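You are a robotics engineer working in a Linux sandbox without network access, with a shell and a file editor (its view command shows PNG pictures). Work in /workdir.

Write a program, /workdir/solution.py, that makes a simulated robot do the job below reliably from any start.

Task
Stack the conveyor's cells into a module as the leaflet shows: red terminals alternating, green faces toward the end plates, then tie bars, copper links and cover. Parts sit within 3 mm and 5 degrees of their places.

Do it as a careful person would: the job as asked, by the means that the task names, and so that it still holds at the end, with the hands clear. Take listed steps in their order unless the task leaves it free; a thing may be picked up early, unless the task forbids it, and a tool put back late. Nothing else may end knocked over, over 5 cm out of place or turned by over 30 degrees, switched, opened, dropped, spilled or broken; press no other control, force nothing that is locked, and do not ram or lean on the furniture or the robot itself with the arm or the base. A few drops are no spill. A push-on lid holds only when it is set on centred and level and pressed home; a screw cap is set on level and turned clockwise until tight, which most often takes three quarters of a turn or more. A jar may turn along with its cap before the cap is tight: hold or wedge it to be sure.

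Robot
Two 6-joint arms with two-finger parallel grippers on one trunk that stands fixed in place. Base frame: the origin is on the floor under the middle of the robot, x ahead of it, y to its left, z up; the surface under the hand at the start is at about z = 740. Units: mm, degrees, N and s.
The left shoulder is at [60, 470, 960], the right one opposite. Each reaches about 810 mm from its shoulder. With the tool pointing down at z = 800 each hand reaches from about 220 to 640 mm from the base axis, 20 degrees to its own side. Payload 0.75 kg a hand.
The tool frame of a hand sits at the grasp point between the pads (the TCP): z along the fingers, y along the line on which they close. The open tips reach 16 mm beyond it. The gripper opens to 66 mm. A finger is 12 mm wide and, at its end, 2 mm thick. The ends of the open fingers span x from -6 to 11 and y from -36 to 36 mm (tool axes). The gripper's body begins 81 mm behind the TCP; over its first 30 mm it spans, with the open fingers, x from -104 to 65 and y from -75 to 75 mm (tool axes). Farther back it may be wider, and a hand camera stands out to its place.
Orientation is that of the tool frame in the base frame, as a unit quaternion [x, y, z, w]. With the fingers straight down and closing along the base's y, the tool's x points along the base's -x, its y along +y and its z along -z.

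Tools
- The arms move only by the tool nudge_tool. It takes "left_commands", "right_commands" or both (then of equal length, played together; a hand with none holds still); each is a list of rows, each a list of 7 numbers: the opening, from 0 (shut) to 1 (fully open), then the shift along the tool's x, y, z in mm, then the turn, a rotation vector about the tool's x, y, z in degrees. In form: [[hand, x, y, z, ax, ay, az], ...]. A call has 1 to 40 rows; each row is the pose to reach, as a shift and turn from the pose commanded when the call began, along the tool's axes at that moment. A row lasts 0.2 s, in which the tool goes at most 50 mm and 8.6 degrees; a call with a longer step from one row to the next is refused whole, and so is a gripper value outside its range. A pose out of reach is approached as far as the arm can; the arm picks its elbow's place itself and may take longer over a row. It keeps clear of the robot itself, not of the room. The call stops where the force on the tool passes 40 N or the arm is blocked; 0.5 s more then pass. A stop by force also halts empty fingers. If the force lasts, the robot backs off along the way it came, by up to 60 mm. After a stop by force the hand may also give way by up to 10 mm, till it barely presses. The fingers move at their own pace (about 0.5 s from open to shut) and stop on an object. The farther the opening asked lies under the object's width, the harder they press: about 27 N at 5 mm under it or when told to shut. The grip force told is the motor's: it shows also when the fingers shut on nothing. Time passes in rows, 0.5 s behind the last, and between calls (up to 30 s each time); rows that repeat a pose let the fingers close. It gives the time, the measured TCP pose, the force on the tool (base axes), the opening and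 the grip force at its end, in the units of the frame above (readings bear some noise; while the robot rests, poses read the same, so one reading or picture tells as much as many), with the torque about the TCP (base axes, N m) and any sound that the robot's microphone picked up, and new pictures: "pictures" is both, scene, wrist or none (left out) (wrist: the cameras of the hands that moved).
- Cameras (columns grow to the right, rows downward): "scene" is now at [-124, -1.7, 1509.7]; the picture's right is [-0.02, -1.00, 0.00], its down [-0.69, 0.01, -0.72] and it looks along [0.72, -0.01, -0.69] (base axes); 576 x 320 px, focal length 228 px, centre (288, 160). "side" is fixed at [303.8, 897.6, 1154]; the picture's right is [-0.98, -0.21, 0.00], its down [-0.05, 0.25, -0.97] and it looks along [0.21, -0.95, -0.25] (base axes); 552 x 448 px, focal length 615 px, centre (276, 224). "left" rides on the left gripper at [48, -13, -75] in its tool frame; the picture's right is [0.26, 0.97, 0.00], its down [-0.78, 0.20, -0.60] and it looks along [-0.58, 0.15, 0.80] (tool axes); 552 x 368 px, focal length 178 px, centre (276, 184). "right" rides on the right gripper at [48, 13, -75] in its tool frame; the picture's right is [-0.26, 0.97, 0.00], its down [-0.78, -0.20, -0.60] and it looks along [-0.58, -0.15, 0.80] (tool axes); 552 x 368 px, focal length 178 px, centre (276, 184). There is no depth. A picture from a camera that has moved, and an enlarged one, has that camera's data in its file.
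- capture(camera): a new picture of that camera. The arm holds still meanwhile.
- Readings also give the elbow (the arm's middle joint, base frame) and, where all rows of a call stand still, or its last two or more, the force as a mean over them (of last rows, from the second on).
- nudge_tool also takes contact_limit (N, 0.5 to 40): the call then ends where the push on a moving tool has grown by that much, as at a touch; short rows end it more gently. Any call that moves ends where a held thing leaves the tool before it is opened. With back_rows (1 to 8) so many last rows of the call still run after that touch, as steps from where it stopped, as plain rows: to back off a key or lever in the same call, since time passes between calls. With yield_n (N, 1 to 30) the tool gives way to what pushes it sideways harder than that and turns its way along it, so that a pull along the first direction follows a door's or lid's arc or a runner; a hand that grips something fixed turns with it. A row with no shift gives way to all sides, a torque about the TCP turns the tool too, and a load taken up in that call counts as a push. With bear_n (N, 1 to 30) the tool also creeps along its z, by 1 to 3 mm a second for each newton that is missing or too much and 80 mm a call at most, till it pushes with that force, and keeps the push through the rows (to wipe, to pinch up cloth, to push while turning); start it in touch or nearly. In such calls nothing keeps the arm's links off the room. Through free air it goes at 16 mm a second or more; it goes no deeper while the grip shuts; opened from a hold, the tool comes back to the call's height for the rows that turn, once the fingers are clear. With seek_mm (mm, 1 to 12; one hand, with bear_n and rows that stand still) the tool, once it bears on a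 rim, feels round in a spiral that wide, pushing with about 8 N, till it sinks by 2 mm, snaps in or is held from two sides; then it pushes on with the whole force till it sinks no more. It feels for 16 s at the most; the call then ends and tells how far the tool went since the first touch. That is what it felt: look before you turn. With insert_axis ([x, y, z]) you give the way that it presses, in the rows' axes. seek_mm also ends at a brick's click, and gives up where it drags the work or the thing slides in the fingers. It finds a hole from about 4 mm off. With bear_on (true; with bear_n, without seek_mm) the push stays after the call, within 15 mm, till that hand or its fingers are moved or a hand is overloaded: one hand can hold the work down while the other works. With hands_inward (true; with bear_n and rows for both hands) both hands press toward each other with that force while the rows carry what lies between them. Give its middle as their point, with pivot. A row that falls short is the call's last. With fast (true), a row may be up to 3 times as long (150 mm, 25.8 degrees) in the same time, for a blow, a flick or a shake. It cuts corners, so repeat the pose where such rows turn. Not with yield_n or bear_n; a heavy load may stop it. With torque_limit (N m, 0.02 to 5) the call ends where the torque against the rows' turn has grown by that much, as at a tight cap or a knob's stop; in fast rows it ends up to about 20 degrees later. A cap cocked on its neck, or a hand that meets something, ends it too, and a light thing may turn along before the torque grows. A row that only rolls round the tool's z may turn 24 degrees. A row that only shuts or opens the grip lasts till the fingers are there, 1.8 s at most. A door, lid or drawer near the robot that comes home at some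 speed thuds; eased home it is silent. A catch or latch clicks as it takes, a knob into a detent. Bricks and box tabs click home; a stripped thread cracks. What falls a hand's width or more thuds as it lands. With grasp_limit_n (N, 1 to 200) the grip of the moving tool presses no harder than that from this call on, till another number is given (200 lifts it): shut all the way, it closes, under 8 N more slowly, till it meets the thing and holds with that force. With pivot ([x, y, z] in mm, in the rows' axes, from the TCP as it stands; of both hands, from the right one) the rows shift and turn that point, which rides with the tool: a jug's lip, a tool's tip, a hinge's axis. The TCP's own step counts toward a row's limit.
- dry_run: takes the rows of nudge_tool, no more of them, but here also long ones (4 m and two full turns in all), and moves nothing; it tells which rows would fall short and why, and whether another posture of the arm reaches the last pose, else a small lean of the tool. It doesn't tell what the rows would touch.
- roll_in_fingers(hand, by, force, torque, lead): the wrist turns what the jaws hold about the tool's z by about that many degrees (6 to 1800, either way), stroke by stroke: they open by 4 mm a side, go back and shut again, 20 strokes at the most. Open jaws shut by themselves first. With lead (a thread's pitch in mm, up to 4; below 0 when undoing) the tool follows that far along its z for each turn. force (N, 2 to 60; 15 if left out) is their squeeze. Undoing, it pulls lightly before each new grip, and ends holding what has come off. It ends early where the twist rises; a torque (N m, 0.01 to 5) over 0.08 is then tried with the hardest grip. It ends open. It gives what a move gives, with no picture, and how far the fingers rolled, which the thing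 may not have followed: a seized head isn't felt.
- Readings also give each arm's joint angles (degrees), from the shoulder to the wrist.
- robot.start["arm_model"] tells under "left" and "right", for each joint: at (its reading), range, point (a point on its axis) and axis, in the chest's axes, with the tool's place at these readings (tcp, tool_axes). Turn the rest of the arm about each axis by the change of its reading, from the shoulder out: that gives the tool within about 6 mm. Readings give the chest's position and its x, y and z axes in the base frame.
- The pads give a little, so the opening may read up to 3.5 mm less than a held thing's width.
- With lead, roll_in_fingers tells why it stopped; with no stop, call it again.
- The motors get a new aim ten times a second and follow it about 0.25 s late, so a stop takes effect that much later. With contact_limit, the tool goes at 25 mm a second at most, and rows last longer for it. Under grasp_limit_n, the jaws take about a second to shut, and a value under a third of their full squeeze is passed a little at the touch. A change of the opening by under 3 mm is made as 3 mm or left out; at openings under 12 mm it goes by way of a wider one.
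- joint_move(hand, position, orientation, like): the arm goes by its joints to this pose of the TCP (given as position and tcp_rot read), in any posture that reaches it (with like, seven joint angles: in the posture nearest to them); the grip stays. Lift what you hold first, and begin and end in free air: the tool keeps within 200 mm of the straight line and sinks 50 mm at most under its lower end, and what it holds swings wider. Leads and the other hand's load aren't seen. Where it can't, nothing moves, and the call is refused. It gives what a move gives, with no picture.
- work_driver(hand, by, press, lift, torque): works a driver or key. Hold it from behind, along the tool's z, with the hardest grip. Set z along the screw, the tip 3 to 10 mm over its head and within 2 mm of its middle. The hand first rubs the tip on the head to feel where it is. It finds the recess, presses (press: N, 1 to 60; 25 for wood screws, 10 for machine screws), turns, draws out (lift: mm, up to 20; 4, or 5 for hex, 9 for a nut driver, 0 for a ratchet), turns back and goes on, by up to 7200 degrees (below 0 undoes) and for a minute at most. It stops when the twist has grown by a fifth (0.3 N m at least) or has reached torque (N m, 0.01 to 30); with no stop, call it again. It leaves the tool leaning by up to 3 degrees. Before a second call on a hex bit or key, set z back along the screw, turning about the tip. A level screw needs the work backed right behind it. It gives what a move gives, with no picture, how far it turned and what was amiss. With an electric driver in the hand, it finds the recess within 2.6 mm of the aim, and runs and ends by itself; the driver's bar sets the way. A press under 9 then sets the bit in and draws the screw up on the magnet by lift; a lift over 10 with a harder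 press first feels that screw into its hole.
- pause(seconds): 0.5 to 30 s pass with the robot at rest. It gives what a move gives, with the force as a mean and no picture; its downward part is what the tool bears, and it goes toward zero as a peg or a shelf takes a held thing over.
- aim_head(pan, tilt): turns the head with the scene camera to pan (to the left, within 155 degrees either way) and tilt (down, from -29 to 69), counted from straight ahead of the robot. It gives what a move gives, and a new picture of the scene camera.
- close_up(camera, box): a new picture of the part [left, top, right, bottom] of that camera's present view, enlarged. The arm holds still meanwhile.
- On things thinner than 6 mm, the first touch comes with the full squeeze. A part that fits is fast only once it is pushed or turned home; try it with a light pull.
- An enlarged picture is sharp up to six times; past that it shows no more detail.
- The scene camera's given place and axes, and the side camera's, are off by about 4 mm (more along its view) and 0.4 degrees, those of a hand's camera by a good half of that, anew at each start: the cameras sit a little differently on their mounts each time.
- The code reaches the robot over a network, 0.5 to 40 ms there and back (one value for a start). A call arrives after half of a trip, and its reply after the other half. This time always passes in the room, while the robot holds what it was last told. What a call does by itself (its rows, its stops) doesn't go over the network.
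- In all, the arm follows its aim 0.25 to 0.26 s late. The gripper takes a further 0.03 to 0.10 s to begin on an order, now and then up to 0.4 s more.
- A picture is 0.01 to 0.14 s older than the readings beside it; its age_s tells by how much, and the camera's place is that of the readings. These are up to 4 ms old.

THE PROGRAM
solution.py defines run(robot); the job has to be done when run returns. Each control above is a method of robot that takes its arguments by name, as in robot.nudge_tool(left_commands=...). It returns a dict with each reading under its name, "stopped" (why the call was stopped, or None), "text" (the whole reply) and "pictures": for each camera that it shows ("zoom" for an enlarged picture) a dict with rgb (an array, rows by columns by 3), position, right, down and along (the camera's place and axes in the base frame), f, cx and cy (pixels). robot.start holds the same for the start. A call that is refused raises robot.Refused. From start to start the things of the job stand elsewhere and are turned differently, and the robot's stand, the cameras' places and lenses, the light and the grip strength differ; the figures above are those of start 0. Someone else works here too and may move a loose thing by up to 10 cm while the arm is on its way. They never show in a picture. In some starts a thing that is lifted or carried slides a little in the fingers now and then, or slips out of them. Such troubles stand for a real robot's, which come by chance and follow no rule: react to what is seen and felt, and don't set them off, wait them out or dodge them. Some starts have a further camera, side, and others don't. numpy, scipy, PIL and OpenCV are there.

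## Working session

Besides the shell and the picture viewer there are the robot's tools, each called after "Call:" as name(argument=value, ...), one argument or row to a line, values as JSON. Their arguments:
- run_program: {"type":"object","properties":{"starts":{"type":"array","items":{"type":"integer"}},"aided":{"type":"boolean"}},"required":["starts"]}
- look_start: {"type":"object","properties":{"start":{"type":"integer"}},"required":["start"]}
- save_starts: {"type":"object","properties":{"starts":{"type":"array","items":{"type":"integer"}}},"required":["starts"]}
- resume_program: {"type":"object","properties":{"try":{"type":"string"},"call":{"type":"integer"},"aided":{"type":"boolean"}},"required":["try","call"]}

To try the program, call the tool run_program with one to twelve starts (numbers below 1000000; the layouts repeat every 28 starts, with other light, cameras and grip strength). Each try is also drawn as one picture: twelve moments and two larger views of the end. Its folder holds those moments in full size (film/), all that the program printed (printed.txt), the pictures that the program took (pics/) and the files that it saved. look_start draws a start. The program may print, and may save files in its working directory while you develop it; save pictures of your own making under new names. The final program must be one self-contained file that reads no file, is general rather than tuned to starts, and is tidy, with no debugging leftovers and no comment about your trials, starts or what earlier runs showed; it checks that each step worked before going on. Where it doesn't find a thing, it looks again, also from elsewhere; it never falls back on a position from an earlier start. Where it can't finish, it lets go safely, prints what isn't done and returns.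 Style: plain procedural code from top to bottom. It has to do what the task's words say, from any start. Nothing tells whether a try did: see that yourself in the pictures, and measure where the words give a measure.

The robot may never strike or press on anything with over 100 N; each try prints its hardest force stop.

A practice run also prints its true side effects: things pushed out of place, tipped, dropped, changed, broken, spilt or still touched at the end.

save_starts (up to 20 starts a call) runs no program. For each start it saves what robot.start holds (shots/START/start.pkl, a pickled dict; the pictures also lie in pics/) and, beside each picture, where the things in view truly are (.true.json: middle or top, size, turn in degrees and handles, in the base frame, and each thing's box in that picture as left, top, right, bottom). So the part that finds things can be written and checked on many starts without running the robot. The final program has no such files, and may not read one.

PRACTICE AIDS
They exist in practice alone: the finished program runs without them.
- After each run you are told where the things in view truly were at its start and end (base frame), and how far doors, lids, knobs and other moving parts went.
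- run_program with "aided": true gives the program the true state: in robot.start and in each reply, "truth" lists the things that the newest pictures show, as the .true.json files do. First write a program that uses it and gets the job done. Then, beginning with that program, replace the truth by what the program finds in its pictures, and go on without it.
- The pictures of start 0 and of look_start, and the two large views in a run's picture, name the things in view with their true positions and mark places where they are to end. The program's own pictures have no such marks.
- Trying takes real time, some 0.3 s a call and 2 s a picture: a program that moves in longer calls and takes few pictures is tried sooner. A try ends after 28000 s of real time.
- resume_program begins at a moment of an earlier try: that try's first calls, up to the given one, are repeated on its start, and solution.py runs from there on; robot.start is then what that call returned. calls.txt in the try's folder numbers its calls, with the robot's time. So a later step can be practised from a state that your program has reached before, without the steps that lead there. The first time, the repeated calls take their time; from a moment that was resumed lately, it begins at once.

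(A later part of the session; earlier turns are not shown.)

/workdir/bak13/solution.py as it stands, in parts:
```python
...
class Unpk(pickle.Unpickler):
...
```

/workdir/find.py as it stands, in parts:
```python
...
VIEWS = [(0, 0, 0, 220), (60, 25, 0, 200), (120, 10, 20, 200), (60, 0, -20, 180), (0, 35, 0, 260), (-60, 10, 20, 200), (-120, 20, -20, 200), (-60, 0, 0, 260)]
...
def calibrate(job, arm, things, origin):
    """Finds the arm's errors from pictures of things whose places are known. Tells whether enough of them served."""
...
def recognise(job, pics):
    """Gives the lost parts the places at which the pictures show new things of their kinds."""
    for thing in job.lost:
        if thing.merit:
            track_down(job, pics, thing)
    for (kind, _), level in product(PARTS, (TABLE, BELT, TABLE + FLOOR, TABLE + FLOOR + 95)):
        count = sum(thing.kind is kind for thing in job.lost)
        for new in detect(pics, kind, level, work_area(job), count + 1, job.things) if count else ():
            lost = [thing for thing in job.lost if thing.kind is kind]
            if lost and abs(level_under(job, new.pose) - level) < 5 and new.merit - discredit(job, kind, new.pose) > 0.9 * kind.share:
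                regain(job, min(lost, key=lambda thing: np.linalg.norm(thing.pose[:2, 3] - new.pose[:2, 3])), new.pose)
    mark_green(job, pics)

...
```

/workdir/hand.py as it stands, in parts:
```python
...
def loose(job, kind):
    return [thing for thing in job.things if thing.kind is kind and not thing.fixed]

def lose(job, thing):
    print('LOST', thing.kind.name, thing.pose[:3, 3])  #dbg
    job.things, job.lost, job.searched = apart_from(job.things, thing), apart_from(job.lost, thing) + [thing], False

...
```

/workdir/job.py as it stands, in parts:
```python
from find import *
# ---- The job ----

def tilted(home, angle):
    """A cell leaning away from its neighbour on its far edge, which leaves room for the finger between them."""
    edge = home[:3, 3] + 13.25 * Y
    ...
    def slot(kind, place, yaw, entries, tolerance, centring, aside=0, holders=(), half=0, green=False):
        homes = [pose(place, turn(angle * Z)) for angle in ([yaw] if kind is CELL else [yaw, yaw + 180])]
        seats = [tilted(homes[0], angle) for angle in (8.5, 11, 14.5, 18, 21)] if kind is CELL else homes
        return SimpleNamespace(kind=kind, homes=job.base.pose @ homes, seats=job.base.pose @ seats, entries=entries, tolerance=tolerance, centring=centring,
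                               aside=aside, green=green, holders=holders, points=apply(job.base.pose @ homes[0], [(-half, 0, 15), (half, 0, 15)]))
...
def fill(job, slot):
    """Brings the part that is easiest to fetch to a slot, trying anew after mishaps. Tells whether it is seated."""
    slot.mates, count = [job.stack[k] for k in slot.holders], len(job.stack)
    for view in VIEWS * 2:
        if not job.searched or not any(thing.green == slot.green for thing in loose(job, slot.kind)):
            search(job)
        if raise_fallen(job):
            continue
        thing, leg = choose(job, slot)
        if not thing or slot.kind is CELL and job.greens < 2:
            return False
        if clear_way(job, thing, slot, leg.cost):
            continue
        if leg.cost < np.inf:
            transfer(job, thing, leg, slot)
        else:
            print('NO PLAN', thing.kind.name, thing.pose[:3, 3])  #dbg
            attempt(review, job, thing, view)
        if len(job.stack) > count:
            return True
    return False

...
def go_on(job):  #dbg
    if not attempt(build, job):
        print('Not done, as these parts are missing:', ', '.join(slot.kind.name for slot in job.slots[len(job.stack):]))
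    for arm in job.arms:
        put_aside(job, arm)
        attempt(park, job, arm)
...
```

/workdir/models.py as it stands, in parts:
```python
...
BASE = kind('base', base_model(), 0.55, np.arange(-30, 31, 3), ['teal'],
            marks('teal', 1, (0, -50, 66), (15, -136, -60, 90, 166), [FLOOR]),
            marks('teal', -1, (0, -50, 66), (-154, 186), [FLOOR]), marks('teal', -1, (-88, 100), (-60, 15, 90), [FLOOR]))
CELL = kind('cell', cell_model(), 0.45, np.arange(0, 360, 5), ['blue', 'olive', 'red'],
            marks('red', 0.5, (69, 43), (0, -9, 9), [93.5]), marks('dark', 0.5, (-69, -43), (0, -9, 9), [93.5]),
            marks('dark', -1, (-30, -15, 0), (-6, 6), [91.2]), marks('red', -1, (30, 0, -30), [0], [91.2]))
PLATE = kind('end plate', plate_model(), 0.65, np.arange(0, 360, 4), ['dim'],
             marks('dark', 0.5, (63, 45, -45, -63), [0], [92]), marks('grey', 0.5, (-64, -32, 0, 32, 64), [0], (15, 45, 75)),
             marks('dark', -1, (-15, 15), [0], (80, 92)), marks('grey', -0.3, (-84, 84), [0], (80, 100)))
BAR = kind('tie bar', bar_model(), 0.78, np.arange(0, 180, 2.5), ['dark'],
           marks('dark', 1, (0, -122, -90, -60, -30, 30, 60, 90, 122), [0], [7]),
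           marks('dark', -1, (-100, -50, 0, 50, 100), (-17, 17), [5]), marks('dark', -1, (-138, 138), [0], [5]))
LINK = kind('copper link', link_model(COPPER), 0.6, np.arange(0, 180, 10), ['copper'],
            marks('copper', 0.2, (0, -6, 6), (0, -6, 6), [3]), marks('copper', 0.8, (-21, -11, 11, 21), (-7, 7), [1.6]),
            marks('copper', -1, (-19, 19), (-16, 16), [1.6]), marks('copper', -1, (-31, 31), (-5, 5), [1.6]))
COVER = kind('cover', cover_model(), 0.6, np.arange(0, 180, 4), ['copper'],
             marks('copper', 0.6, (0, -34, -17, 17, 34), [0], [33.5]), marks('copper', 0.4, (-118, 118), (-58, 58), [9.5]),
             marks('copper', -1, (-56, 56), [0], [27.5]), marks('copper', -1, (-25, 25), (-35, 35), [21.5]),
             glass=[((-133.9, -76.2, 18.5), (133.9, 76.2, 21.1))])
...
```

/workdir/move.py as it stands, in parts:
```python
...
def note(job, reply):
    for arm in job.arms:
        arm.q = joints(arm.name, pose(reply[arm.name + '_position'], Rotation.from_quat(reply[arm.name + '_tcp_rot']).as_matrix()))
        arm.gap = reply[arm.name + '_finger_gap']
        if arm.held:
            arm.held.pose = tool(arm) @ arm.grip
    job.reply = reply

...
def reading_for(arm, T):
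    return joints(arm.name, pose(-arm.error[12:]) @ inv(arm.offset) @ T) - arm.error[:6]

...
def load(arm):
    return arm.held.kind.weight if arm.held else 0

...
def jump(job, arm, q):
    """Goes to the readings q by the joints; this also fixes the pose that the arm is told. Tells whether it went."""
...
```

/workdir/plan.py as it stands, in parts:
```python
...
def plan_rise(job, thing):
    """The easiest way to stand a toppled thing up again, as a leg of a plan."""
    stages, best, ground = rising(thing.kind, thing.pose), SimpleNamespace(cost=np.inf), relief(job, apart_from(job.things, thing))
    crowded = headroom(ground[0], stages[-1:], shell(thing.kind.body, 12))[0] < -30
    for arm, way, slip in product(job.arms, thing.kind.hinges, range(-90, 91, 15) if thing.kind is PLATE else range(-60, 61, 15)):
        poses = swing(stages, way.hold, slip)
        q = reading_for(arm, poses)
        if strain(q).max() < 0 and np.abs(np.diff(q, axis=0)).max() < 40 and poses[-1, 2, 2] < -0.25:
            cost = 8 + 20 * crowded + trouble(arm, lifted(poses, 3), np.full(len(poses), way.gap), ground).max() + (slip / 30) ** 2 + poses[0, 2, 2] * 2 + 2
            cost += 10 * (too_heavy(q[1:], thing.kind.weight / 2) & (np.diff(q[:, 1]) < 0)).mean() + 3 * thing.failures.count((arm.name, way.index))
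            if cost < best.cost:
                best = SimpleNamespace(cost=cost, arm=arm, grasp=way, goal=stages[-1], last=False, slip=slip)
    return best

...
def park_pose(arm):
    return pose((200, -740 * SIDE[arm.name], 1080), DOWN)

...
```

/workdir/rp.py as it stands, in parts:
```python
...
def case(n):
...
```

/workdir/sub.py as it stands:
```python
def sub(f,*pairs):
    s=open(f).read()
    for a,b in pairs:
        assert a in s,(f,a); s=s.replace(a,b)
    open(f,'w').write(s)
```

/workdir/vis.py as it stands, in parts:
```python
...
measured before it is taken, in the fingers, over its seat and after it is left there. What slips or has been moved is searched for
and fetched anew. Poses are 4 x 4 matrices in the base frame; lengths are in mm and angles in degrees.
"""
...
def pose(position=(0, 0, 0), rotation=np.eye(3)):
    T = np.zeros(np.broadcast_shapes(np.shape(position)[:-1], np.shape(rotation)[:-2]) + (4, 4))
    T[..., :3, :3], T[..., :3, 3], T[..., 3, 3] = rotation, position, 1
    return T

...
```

```bash
cd /workdir && cat > tmp/t.py <<'EOF'
from sub import sub
sub('plan.py',("range(-90, 91, 15) if thing.kind is PLATE else range(-60, 61, 15))","range(-60, 61, 15))"))
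sub('find.py',("""        if thing.merit:
            track_down""","""        if thing.merit and any(np.linalg.norm((pic['pose'] - thing.pose)[:3, 3]) < 2.4 * pic['f'] for pic in pics):
            track_down"""),
('''new things of their kinds."""''','''new things of their kinds. A part's last place is searched
    in pictures that show it large enough."""'''))
EOF
PYTHONPATH=. python3 tmp/t.py
cat > rp3.py <<'EOF'
from rp import *
import io,base64,zlib
KINDS = {k.name: k for k in (BASE, CELL, PLATE, BAR, LINK, COVER)}
class Pk(pickle.Pickler):
    def persistent_id(s, o):
        if isinstance(o, R): return 'robot'
        if isinstance(o, SimpleNamespace) and KINDS.get(getattr(o, 'name', None)) is o: return o.name
        if isinstance(o, np.ndarray) and o.ndim == 3 and o.size > 50000: return 'none'
n=int(sys.argv[1]); job,p,pics=case(n); b=io.BytesIO(); Pk(b).dump(job)
open('tmp/blob%d'%n,'w').write(base64.b64encode(zlib.compress(b.getvalue())).decode())
EOF
(OMP_NUM_THREADS=1 python3 rp3.py 176 >/dev/null & OMP_NUM_THREADS=1 python3 rp3.py 178 > /dev/null; wait)
cat > exp_k.py <<EOF
BLOBS = {176: '$(cat tmp/blob176)', 178: '$(cat tmp/blob178)'}
def run(robot):
    global LAST
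    n = 176 if robot.start['time_s'] < 500 else 178
    LAST = 2 if n == 176 else 10
    job = Unpk(io.BytesIO(zlib.decompress(base64.b64decode(BLOBS[n])))).load()
    note(job, robot.start)
    for arm in job.arms:
        jump(job, arm, arm.q - (0, 10, -4, 0, 0, 0))
        arm.parked = jump(job, arm, reading_for(arm, park_pose(arm)))
    lost, job.lost = job.lost, []
    job.things += lost
    for arm in job.arms[::-1] if n == 178 else job.arms:
        things = [job.base] + job.stack if n == 178 or arm.name == 'right' else loose(job, CELL)
        print('cal', calibrate(job, arm, things, job.base.pose if things[0] is job.base else pose(np.mean([c.pose[:3, 3] for c in things], 0))), arm.error)
    lose(job, lost[0]); LAST = min(LAST, 1) if n == 176 else LAST
    go_on(job)
EOF
python3 build.py vis.py models.py arm.py see.py move.py plan.py hand.py find.py job.py exp_k.py; python3 -c "import solution"; grep -n "2.4 \* pic" solution.py; cat runs/051_start176/pics/105_zoom.json
```

```text
1727:        if thing.merit and any(np.linalg.norm((pic['pose'] - thing.pose)[:3, 3]) < 2.4 * pic['f'] for pic in pics):
{"position": [-129.8, -19.4, 1503.7], "right": [-0.2431, -0.97, 0.0], "down": [-0.7219, 0.181, -0.6679], "along": [0.6478, -0.1624, -0.7443], "f": 557.1, "cx": 566.5, "cy": 111.4, "age_s": 0.022}
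```

Call:
resume_program(
  try="051_start176",
  call=81,
)

```text
start 176: the program ran to its end; ended at 395 s after 99 calls; force stops 0; side effects: none; picture: runs/052_start176/film.png
truly, at the start (base frame, mm): green-faced short cell middle [333.0, 167.0, 842.0], turned -180.0 degrees; short cell middle [405.0, 167.0, 842.0], turned -180.0 degrees; short cell middle [477.0, 167.0, 842.0], turned -180.0 degrees; short cell middle [549.0, 167.0, 842.0], turned -180.0 degrees; short cell middle [333.0, 333.0, 842.0], turned -180.0 degrees; short cell middle [405.0, 333.0, 842.0], turned -180.0 degrees; short cell middle [549.0, 333.0, 842.0], turned -180.0 degrees; green-faced short cell middle [477.0, 333.0, 842.0], turned -180.0 degrees; eared end plate middle [637.0, -251.0, 802.0], turned -14.0 degrees; tie bar middle [412.0, -447.0, 745.0], turned -90.0 degrees; eared end plate middle [648.0, -44.0, 802.0], turned 10.0 degrees; tie bar middle [446.0, -455.0, 745.0], turned -90.0 degrees; copper link middle [288.0, -150.0, 745.0], turned 119.0 degrees; copper link middle [332.0, -481.0, 745.0], turned 138.0 degrees; copper link middle [338.0, -386.0, 745.0], turned -162.0 degrees; copper link middle [374.0, -658.0, 745.0], turned 69.0 degrees
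truly, at the end (base frame, mm): green-faced short cell middle [333.0, 167.0, 842.0], turned -180.0 degrees; short cell middle [405.0, 167.0, 842.0], turned -180.0 degrees; short cell middle [477.0, 167.0, 842.0], turned -180.0 degrees; short cell middle [549.0, 167.0, 842.0], turned -180.0 degrees; short cell middle [333.0, 333.0, 842.0], turned -180.0 degrees; short cell middle [405.0, 333.0, 842.0], turned -180.0 degrees; short cell middle [549.0, 333.0, 842.0], turned -180.0 degrees; green-faced short cell middle [477.0, 333.0, 842.0], turned -180.0 degrees; eared end plate middle [637.0, -251.0, 802.0], turned -14.0 degrees; tie bar middle [412.0, -447.0, 745.0], turned -90.0 degrees; eared end plate middle [454.0, -256.0, 826.0], turned -90.0 degrees; tie bar middle [446.0, -455.0, 745.0], turned -90.0 degrees; copper link middle [288.0, -150.0, 745.0], turned 119.0 degrees; copper link middle [332.0, -481.0, 745.0], turned 138.0 degrees; copper link middle [338.0, -386.0, 745.0], turned -162.0 degrees; copper link middle [374.0, -658.0, 745.0], turned 69.0 degrees
```

```bash
cd /workdir; R=$(ls -d runs/052*); grep -v "^  trace\|>>\|^  sink" $R/out.txt | cut -c1-220 | tail -70
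```

```text
  travel right 40.0 [[-11.0, 98.0, 93.0], [-11.0, 98.0, 93.0], [28.0, 72.0, 80.0], [28.0, 72.0, 80.0]] 
  right 0.79 [ 5.5 -6.8  4.5 -1.  -1.7  6.4]
  travel right 36.0 [[28.0, 72.0, 80.0], [28.0, 72.0, 80.0], [0.0, 115.0, 39.0], [0.0, 115.0, 39.0]] 
  right 0.75 [-0.  -2.   1.2  0.1 -0.4 -0.3]
  travel right 38.0 [[-0.0, 115.0, 39.0], [-0.0, 115.0, 39.0], [29.0, 72.0, 76.0], [29.0, 72.0, 76.0]] 
  right 0.77 [1.3 0.4 0.3 0.2 0.1 0.1]
  travel right 48.0 [[29.0, 72.0, 76.0], [29.0, 72.0, 76.0], [35.0, 63.0, 86.0], [35.0, 63.0, 86.0]] 
  right 0.75 [-0.3  0.8 -0.2  0.2  0.   0.2]
  travel right 84.0 [[35.0, 62.0, 86.0], [35.0, 62.0, 86.0], [-40.0, 144.0, 41.0], [-40.0, 144.0, 41.0]] 
  right 0.8 [-0.5 -0.9 -0.7  0.   0.1  0.1]
  travel right 54.0 [[-41.0, 144.0, 40.0], [-41.0, 144.0, 40.0], [18.0, 90.0, 68.0], [18.0, 90.0, 68.0]] 
  right 0.76 [ 0.4  0.3  0.1 -0.2 -0.1 -0.2]
  travel right 23.0 [[19.0, 91.0, 68.0], [19.0, 91.0, 68.0], [16.0, 96.0, 60.0], [16.0, 96.0, 60.0]] 
  right 0.73 [-0.2 -0.5 -0.5  0.1 -0.1 -0. ]
  travel right 77.0 [[15.0, 96.0, 61.0], [15.0, 96.0, 61.0], [26.0, 74.0, 79.0], [26.0, 74.0, 79.0]] 
  right 0.77 [ 0.1  0.1 -0.  -0.  -0.1  0. ]
[-0.09 -0.05 -0.1   1.58  0.86  5.99 -0.38 -0.89  4.09 -0.24 -0.09  0.05  2.91  3.98 -1.08] 0.48044463480344135
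cal True [-0.09 -0.05 -0.1   1.58  0.86  5.99 -0.38 -0.89  4.09 -0.24 -0.09  0.05  2.91  3.98 -1.08]
LOST end plate [ 430. -180.  764.]
== s0 call 37 t 252 wall 102 cpu 14 {'joint_move': 5, 'nudge_tool': 67, 'close_up': 18}
  travel right 166.0 [[27.0, 74.0, 79.0], [27.0, 74.0, 79.0], [-10.0, 97.0, 92.0], [-10.0, 97.0, 92.0]] 
FOUND end plate [ 458.82 -169.41  773.37] 89 [28.82 10.59  9.37 12.4  88.66 -9.24]
PLAN RISE r c10 h-50 slip 15 end plate [ 458.82 -169.41  773.37]
  travel right 146.0 [[-11.0, 98.0, 92.0], [-11.0, 98.0, 92.0], [25.0, 77.0, 77.0], [25.0, 77.0, 77.0]] 
  sight 0.88 [-13.44   3.25   1.65   0.39  -6.72   0.95]
  travel right 37.0 [[26.0, 76.0, 78.0], [26.0, 76.0, 78.0], [43.0, 64.0, 66.0], [43.0, 64.0, 66.0]] 
  sight 0.84 [-0.17  0.35 -2.21 -1.59 -1.35 -0.16]
  hunt 1 [ 0.32 -0.43 -0.1  -0.12 -0.02  0.01]
  hunt 1 [ 1.51  0.12  0.11 -0.21  0.11 -0.09]
  gap 21.8 [-0.44  0.28 -0.14  0.4  -0.6   0.1 ]
  hunt 2 [-0.08 -0.26  1.76  0.31 -0.45 -0.75]
  swung 21.8
  held 0.83 [  5.13  -0.54 -19.36  -0.17   9.69  -0.27] [0.54 0.32 0.13 0.16 0.4  0.21] 237 21.8
  routes [(43, 7), (44, 9), (28, 7), (23, 3), (23, 4), (23, 4)]
  travel right 23.0 [[29.0, 113.0, 68.0], [29.0, 113.0, 68.0], [31.0, 121.0, 68.0], [31.0, 121.0, 68.0]] 
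  held 0.85 [ 0.02 -0.06 -0.48 -0.1   0.46 -0.06] [0.52 0.33 0.1  0.14 0.39 0.21] 1 21.8
  hunt 0 [-0.05 -0.46 -0.72 -0.32 -0.33  0.13]
  set [-0.75  0.35 -0.88  0.23  0.64 -0.06]
  travel right 22.0 [[19.0, 124.0, 65.0], [17.0, 124.0, 64.0], [24.0, 73.0, 82.0], [25.0, 76.0, 78.0]] 
  sight 0.94 [-0.22 -1.04 -0.18 -0.04 -0.02 -0.04]
  outlook end plate 13.3 14.7
  outlook end plate 12.9 12.9
PLAN r c5 L8 q37>28 end plate [ 471.2  -180.42  763.82]
  travel right 29.0 [[25.0, 77.0, 78.0], [25.0, 77.0, 78.0], [35.0, 64.0, 85.0], [35.0, 64.0, 85.0]] 
  sight 0.93 [-0.57 -0.33 -0.18 -0.18  0.29  0.06]
  hunt 1 [-0.34  0.1   0.12  0.17  0.65  0.13]
  hunt 4 [-0.21 -0.04 -0.95 -0.78 -0.22 -0.14]
  gap 7.7 33.2 [-0.24  0.48  0.95  0.2   0.78  0.17]
  held 0.93 [ 0.19 -0.14 -0.13 -0.    0.36  0.16] [0.54 1.73 0.98 1.08 0.3  0.2 ] 0 7.7
  routes [(26, 18), (26, 21), (26, 21), (23, 12), (23, 14), (23, 13)]
  travel right 23.0 [[35.0, 68.0, 80.0], [35.0, 68.0, 81.0], [22.0, 82.0, 81.0], [23.0, 83.0, 80.0]] 
  module 0.82 [ 1.18  0.95  0.04 -0.02 -0.17 -0.13]
  held 0.91 [ 0.22 -0.19  0.04 -0.01  0.36  0.17] [1.82 0.54 1.04 0.3  1.14 0.22] 0 7.7
  hunt 6 [ 0.2  -0.53 -0.41  0.02 -0.47  0.04]
  module 0.84 [ 0.12  0.23 -0.24 -0.02 -0.04  0.08]
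  held 0.91 [ 0.17 -0.19  0.08  0.    0.33  0.14] [1.82 0.54 1.02 0.3  1.14 0.21] 0 7.7
  hunt 1 [ 0.4  -0.27 -0.53  0.   -0.51  0.1 ]
  before [ 0.4   0.68  2.53  0.11  0.28 -0.11] [27.84 24.93 81.47  1.69 78.9  20.9 ]
  module 0.83 [-0.03  0.14  0.03  0.03  0.01  0.03]
  held 0.92 [ 0.65 -0.11  0.42  0.    0.64  0.08] [1.87 0.54 1.02 0.3  1.16 0.23] 0 7.7
  entered [-0.36 -1.26 -8.03 -0.28  1.07  0.1 ] -6.656147265641515
  hunt 0 [-0.26  0.23  0.95  0.05 -0.26 -0.04]
  module 0.74 [ 0.29 -0.71  0.53 -0.1  -0.04  0.08]
  held 0.91 [-0.04 -0.11  0.31 -0.06  0.26  0.16] [1.83 0.54 1.05 0.3  1.15 0.22] 0 7.7
  down [-0.08  0.49 -1.02  0.07  0.26 -0.07]
  base [-0.56 -0.2  -0.14 -0.1   0.06 -0.12]
  RESULT end plate 0.94 [0.84 0.23 0.09]
Part 1 of 20 is in its place: end plate.
  travel right 85.0 [[23.0, 71.0, 91.0], [23.0, 71.0, 91.0], [-10.0, 97.0, 92.0], [-10.0, 97.0, 92.0]] 
== end call 99 t 395 wall 312 cpu 58 {'joint_move': 6, 'nudge_tool': 219, 'close_up': 31}
```

```bash
cd /workdir && cat > tmp/t.py <<'EOF'
from sub import sub
sub('job.py',("""trying anew after mishaps. Tells whether it is seated.\"\"\"
    slot.mates, count = [job.stack[k] for k in slot.holders], len(job.stack)
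    for view in VIEWS * 2:
""","""trying anew after mishaps for as long as PATIENCE. Tells whether it is seated.\"\"\"
    slot.mates, count, begun = [job.stack[k] for k in slot.holders], len(job.stack), job.reply['time_s']
    for view in VIEWS * 2:
        if job.reply['time_s'] > begun + PATIENCE:
            break
"""),
("# ---- The job ----\n","# ---- The job ----\n\nPATIENCE = 1300\n"))
sub('vis.py',("lengths are in mm and angles in degrees.","lengths are in mm, angles in degrees and times in s."))
EOF
PYTHONPATH=. python3 tmp/t.py; ./mk -final && python3 lint.py; python3 -c "import solution"; awk 'length>160' solution.py | wc -l; diff bak15/solution.py solution.py; grep -n "job.reply = \|job.reply\['time" solution.py; grep -n "time_s" runs/052_start176/out.txt | head -2; grep -n "time_s" harness.py | head -3; mkdir -p bak16 && cp vis.py models.py arm.py see.py move.py plan.py hand.py find.py job.py solution.py bak16/
python3 - <<'EOF'
import cv2,numpy as np,glob
ims=[]
for n in (170,171,172,173,174,175,177,179,180,181):
    f=sorted(glob.glob('runs/051_start%d/film/*'%n))
    im=cv2.imread('runs/051_start%d/film.png'%n)[378:567+22,960:1280][22:]
    ims.append(cv2.putText(cv2.resize(im[50:150,60:220],None,fx=2,fy=2,interpolation=cv2.INTER_CUBIC),str(n),(3,14),0,0.5,(0,0,255),2))
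print(f)
cv2.imwrite('tmp/m1.png',np.vstack([np.hstack(ims[:5]),np.hstack(ims[5:])]))
EOF
```

```text
unused ['run']
0
5c5
< and fetched anew. Poses are 4 x 4 matrices in the base frame; lengths are in mm and angles in degrees.
---
> and fetched anew. Poses are 4 x 4 matrices in the base frame; lengths are in mm, angles in degrees and times in s.
859c859
<       hinges=[grasps(22, 11.5, 107, 90, 75)])
---
>       hinges=[grasps(22, 11.5, 107, 90, 90)])
1666c1666,1667
<     """Looks for a lost thing round its last place: standing level or on a step or, if it is tall, leaning or toppled to either side."""
---
>     """Looks for a lost thing round its last place: standing level or on a step or, if it is tall, leaning or toppled to either side.
>     A plate mirrors the light and so may not show its colour; it is also known by its edges alone."""
1671a1673,1674
>     if kind is PLATE:
>         starts += [(tipped(kind, below, angle), play, 14) for angle, play in ((-90, 0.5), (90, 0.5), (-80, 5), (80, 5))]
1680c1683,1684
<     merit, T = max(((share * min(covered / fullest + 0.3, 1), T) for share, covered, T in finds), key=lambda find: find[0])
---
>     merits = [share * (1 if kind is PLATE and share > 0.85 else min(covered / fullest + 0.3, 1)) for share, covered, _ in finds]
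>     merit, T = max(merits), finds[np.argmax(merits)][2]
1685c1689,1690
<     """Gives the lost parts the places at which the pictures show new things of their kinds."""
---
>     """Gives the lost parts the places at which the pictures show new things of their kinds. A part's last place is searched
>     in pictures that show it large enough."""
1687c1692
<         if thing.merit:
---
>         if thing.merit and any(np.linalg.norm((pic['pose'] - thing.pose)[:3, 3]) < 2.4 * pic['f'] for pic in pics):
1722a1728,1729
> PATIENCE = 1300
> 
1885,1886c1892,1893
<     """Brings the part that is easiest to fetch to a slot, trying anew after mishaps. Tells whether it is seated."""
<     slot.mates, count = [job.stack[k] for k in slot.holders], len(job.stack)
---
>     """Brings the part that is easiest to fetch to a slot, trying anew after mishaps for as long as PATIENCE. Tells whether it is seated."""
>     slot.mates, count, begun = [job.stack[k] for k in slot.holders], len(job.stack), job.reply['time_s']
1887a1895,1896
>         if job.reply['time_s'] > begun + PATIENCE:
>             break
599:    job.reply = reply
1893:    slot.mates, count, begun = [job.stack[k] for k in slot.holders], len(job.stack), job.reply['time_s']
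1895:        if job.reply['time_s'] > begun + PATIENCE:
13:            s.time = reply.get('time_s', s.time)
14:            extra = [l for l in reply.get('text', '').splitlines() if not l.startswith(('time_s', 'left_', 'right_', 'chest', 'head pan', 'left joints', 'right joints', 'stops so'))]
15:            if extra and 'time_s' in reply: print('   >>', s.calls, name, ' | '.join(extra)[:400])
['runs/051_start181/film/00_0s.png', 'runs/051_start181/film/01_47s.png', 'runs/051_start181/film/02_103s.png', 'runs/051_start181/film/03_180s.png', 'runs/051_start181/film/04_272s.png', 'runs/051_start181/film/05_404s.png', 'runs/051_start181/film/06_555s.png', 'runs/051_start181/film/07_762s.png', 'runs/051_start181/film/08_1000s.png', 'runs/051_start181/film/09_1251s.png', 'runs/051_start181/film/10_1465s.png', 'runs/051_start181/film/11_1668s.png']
```

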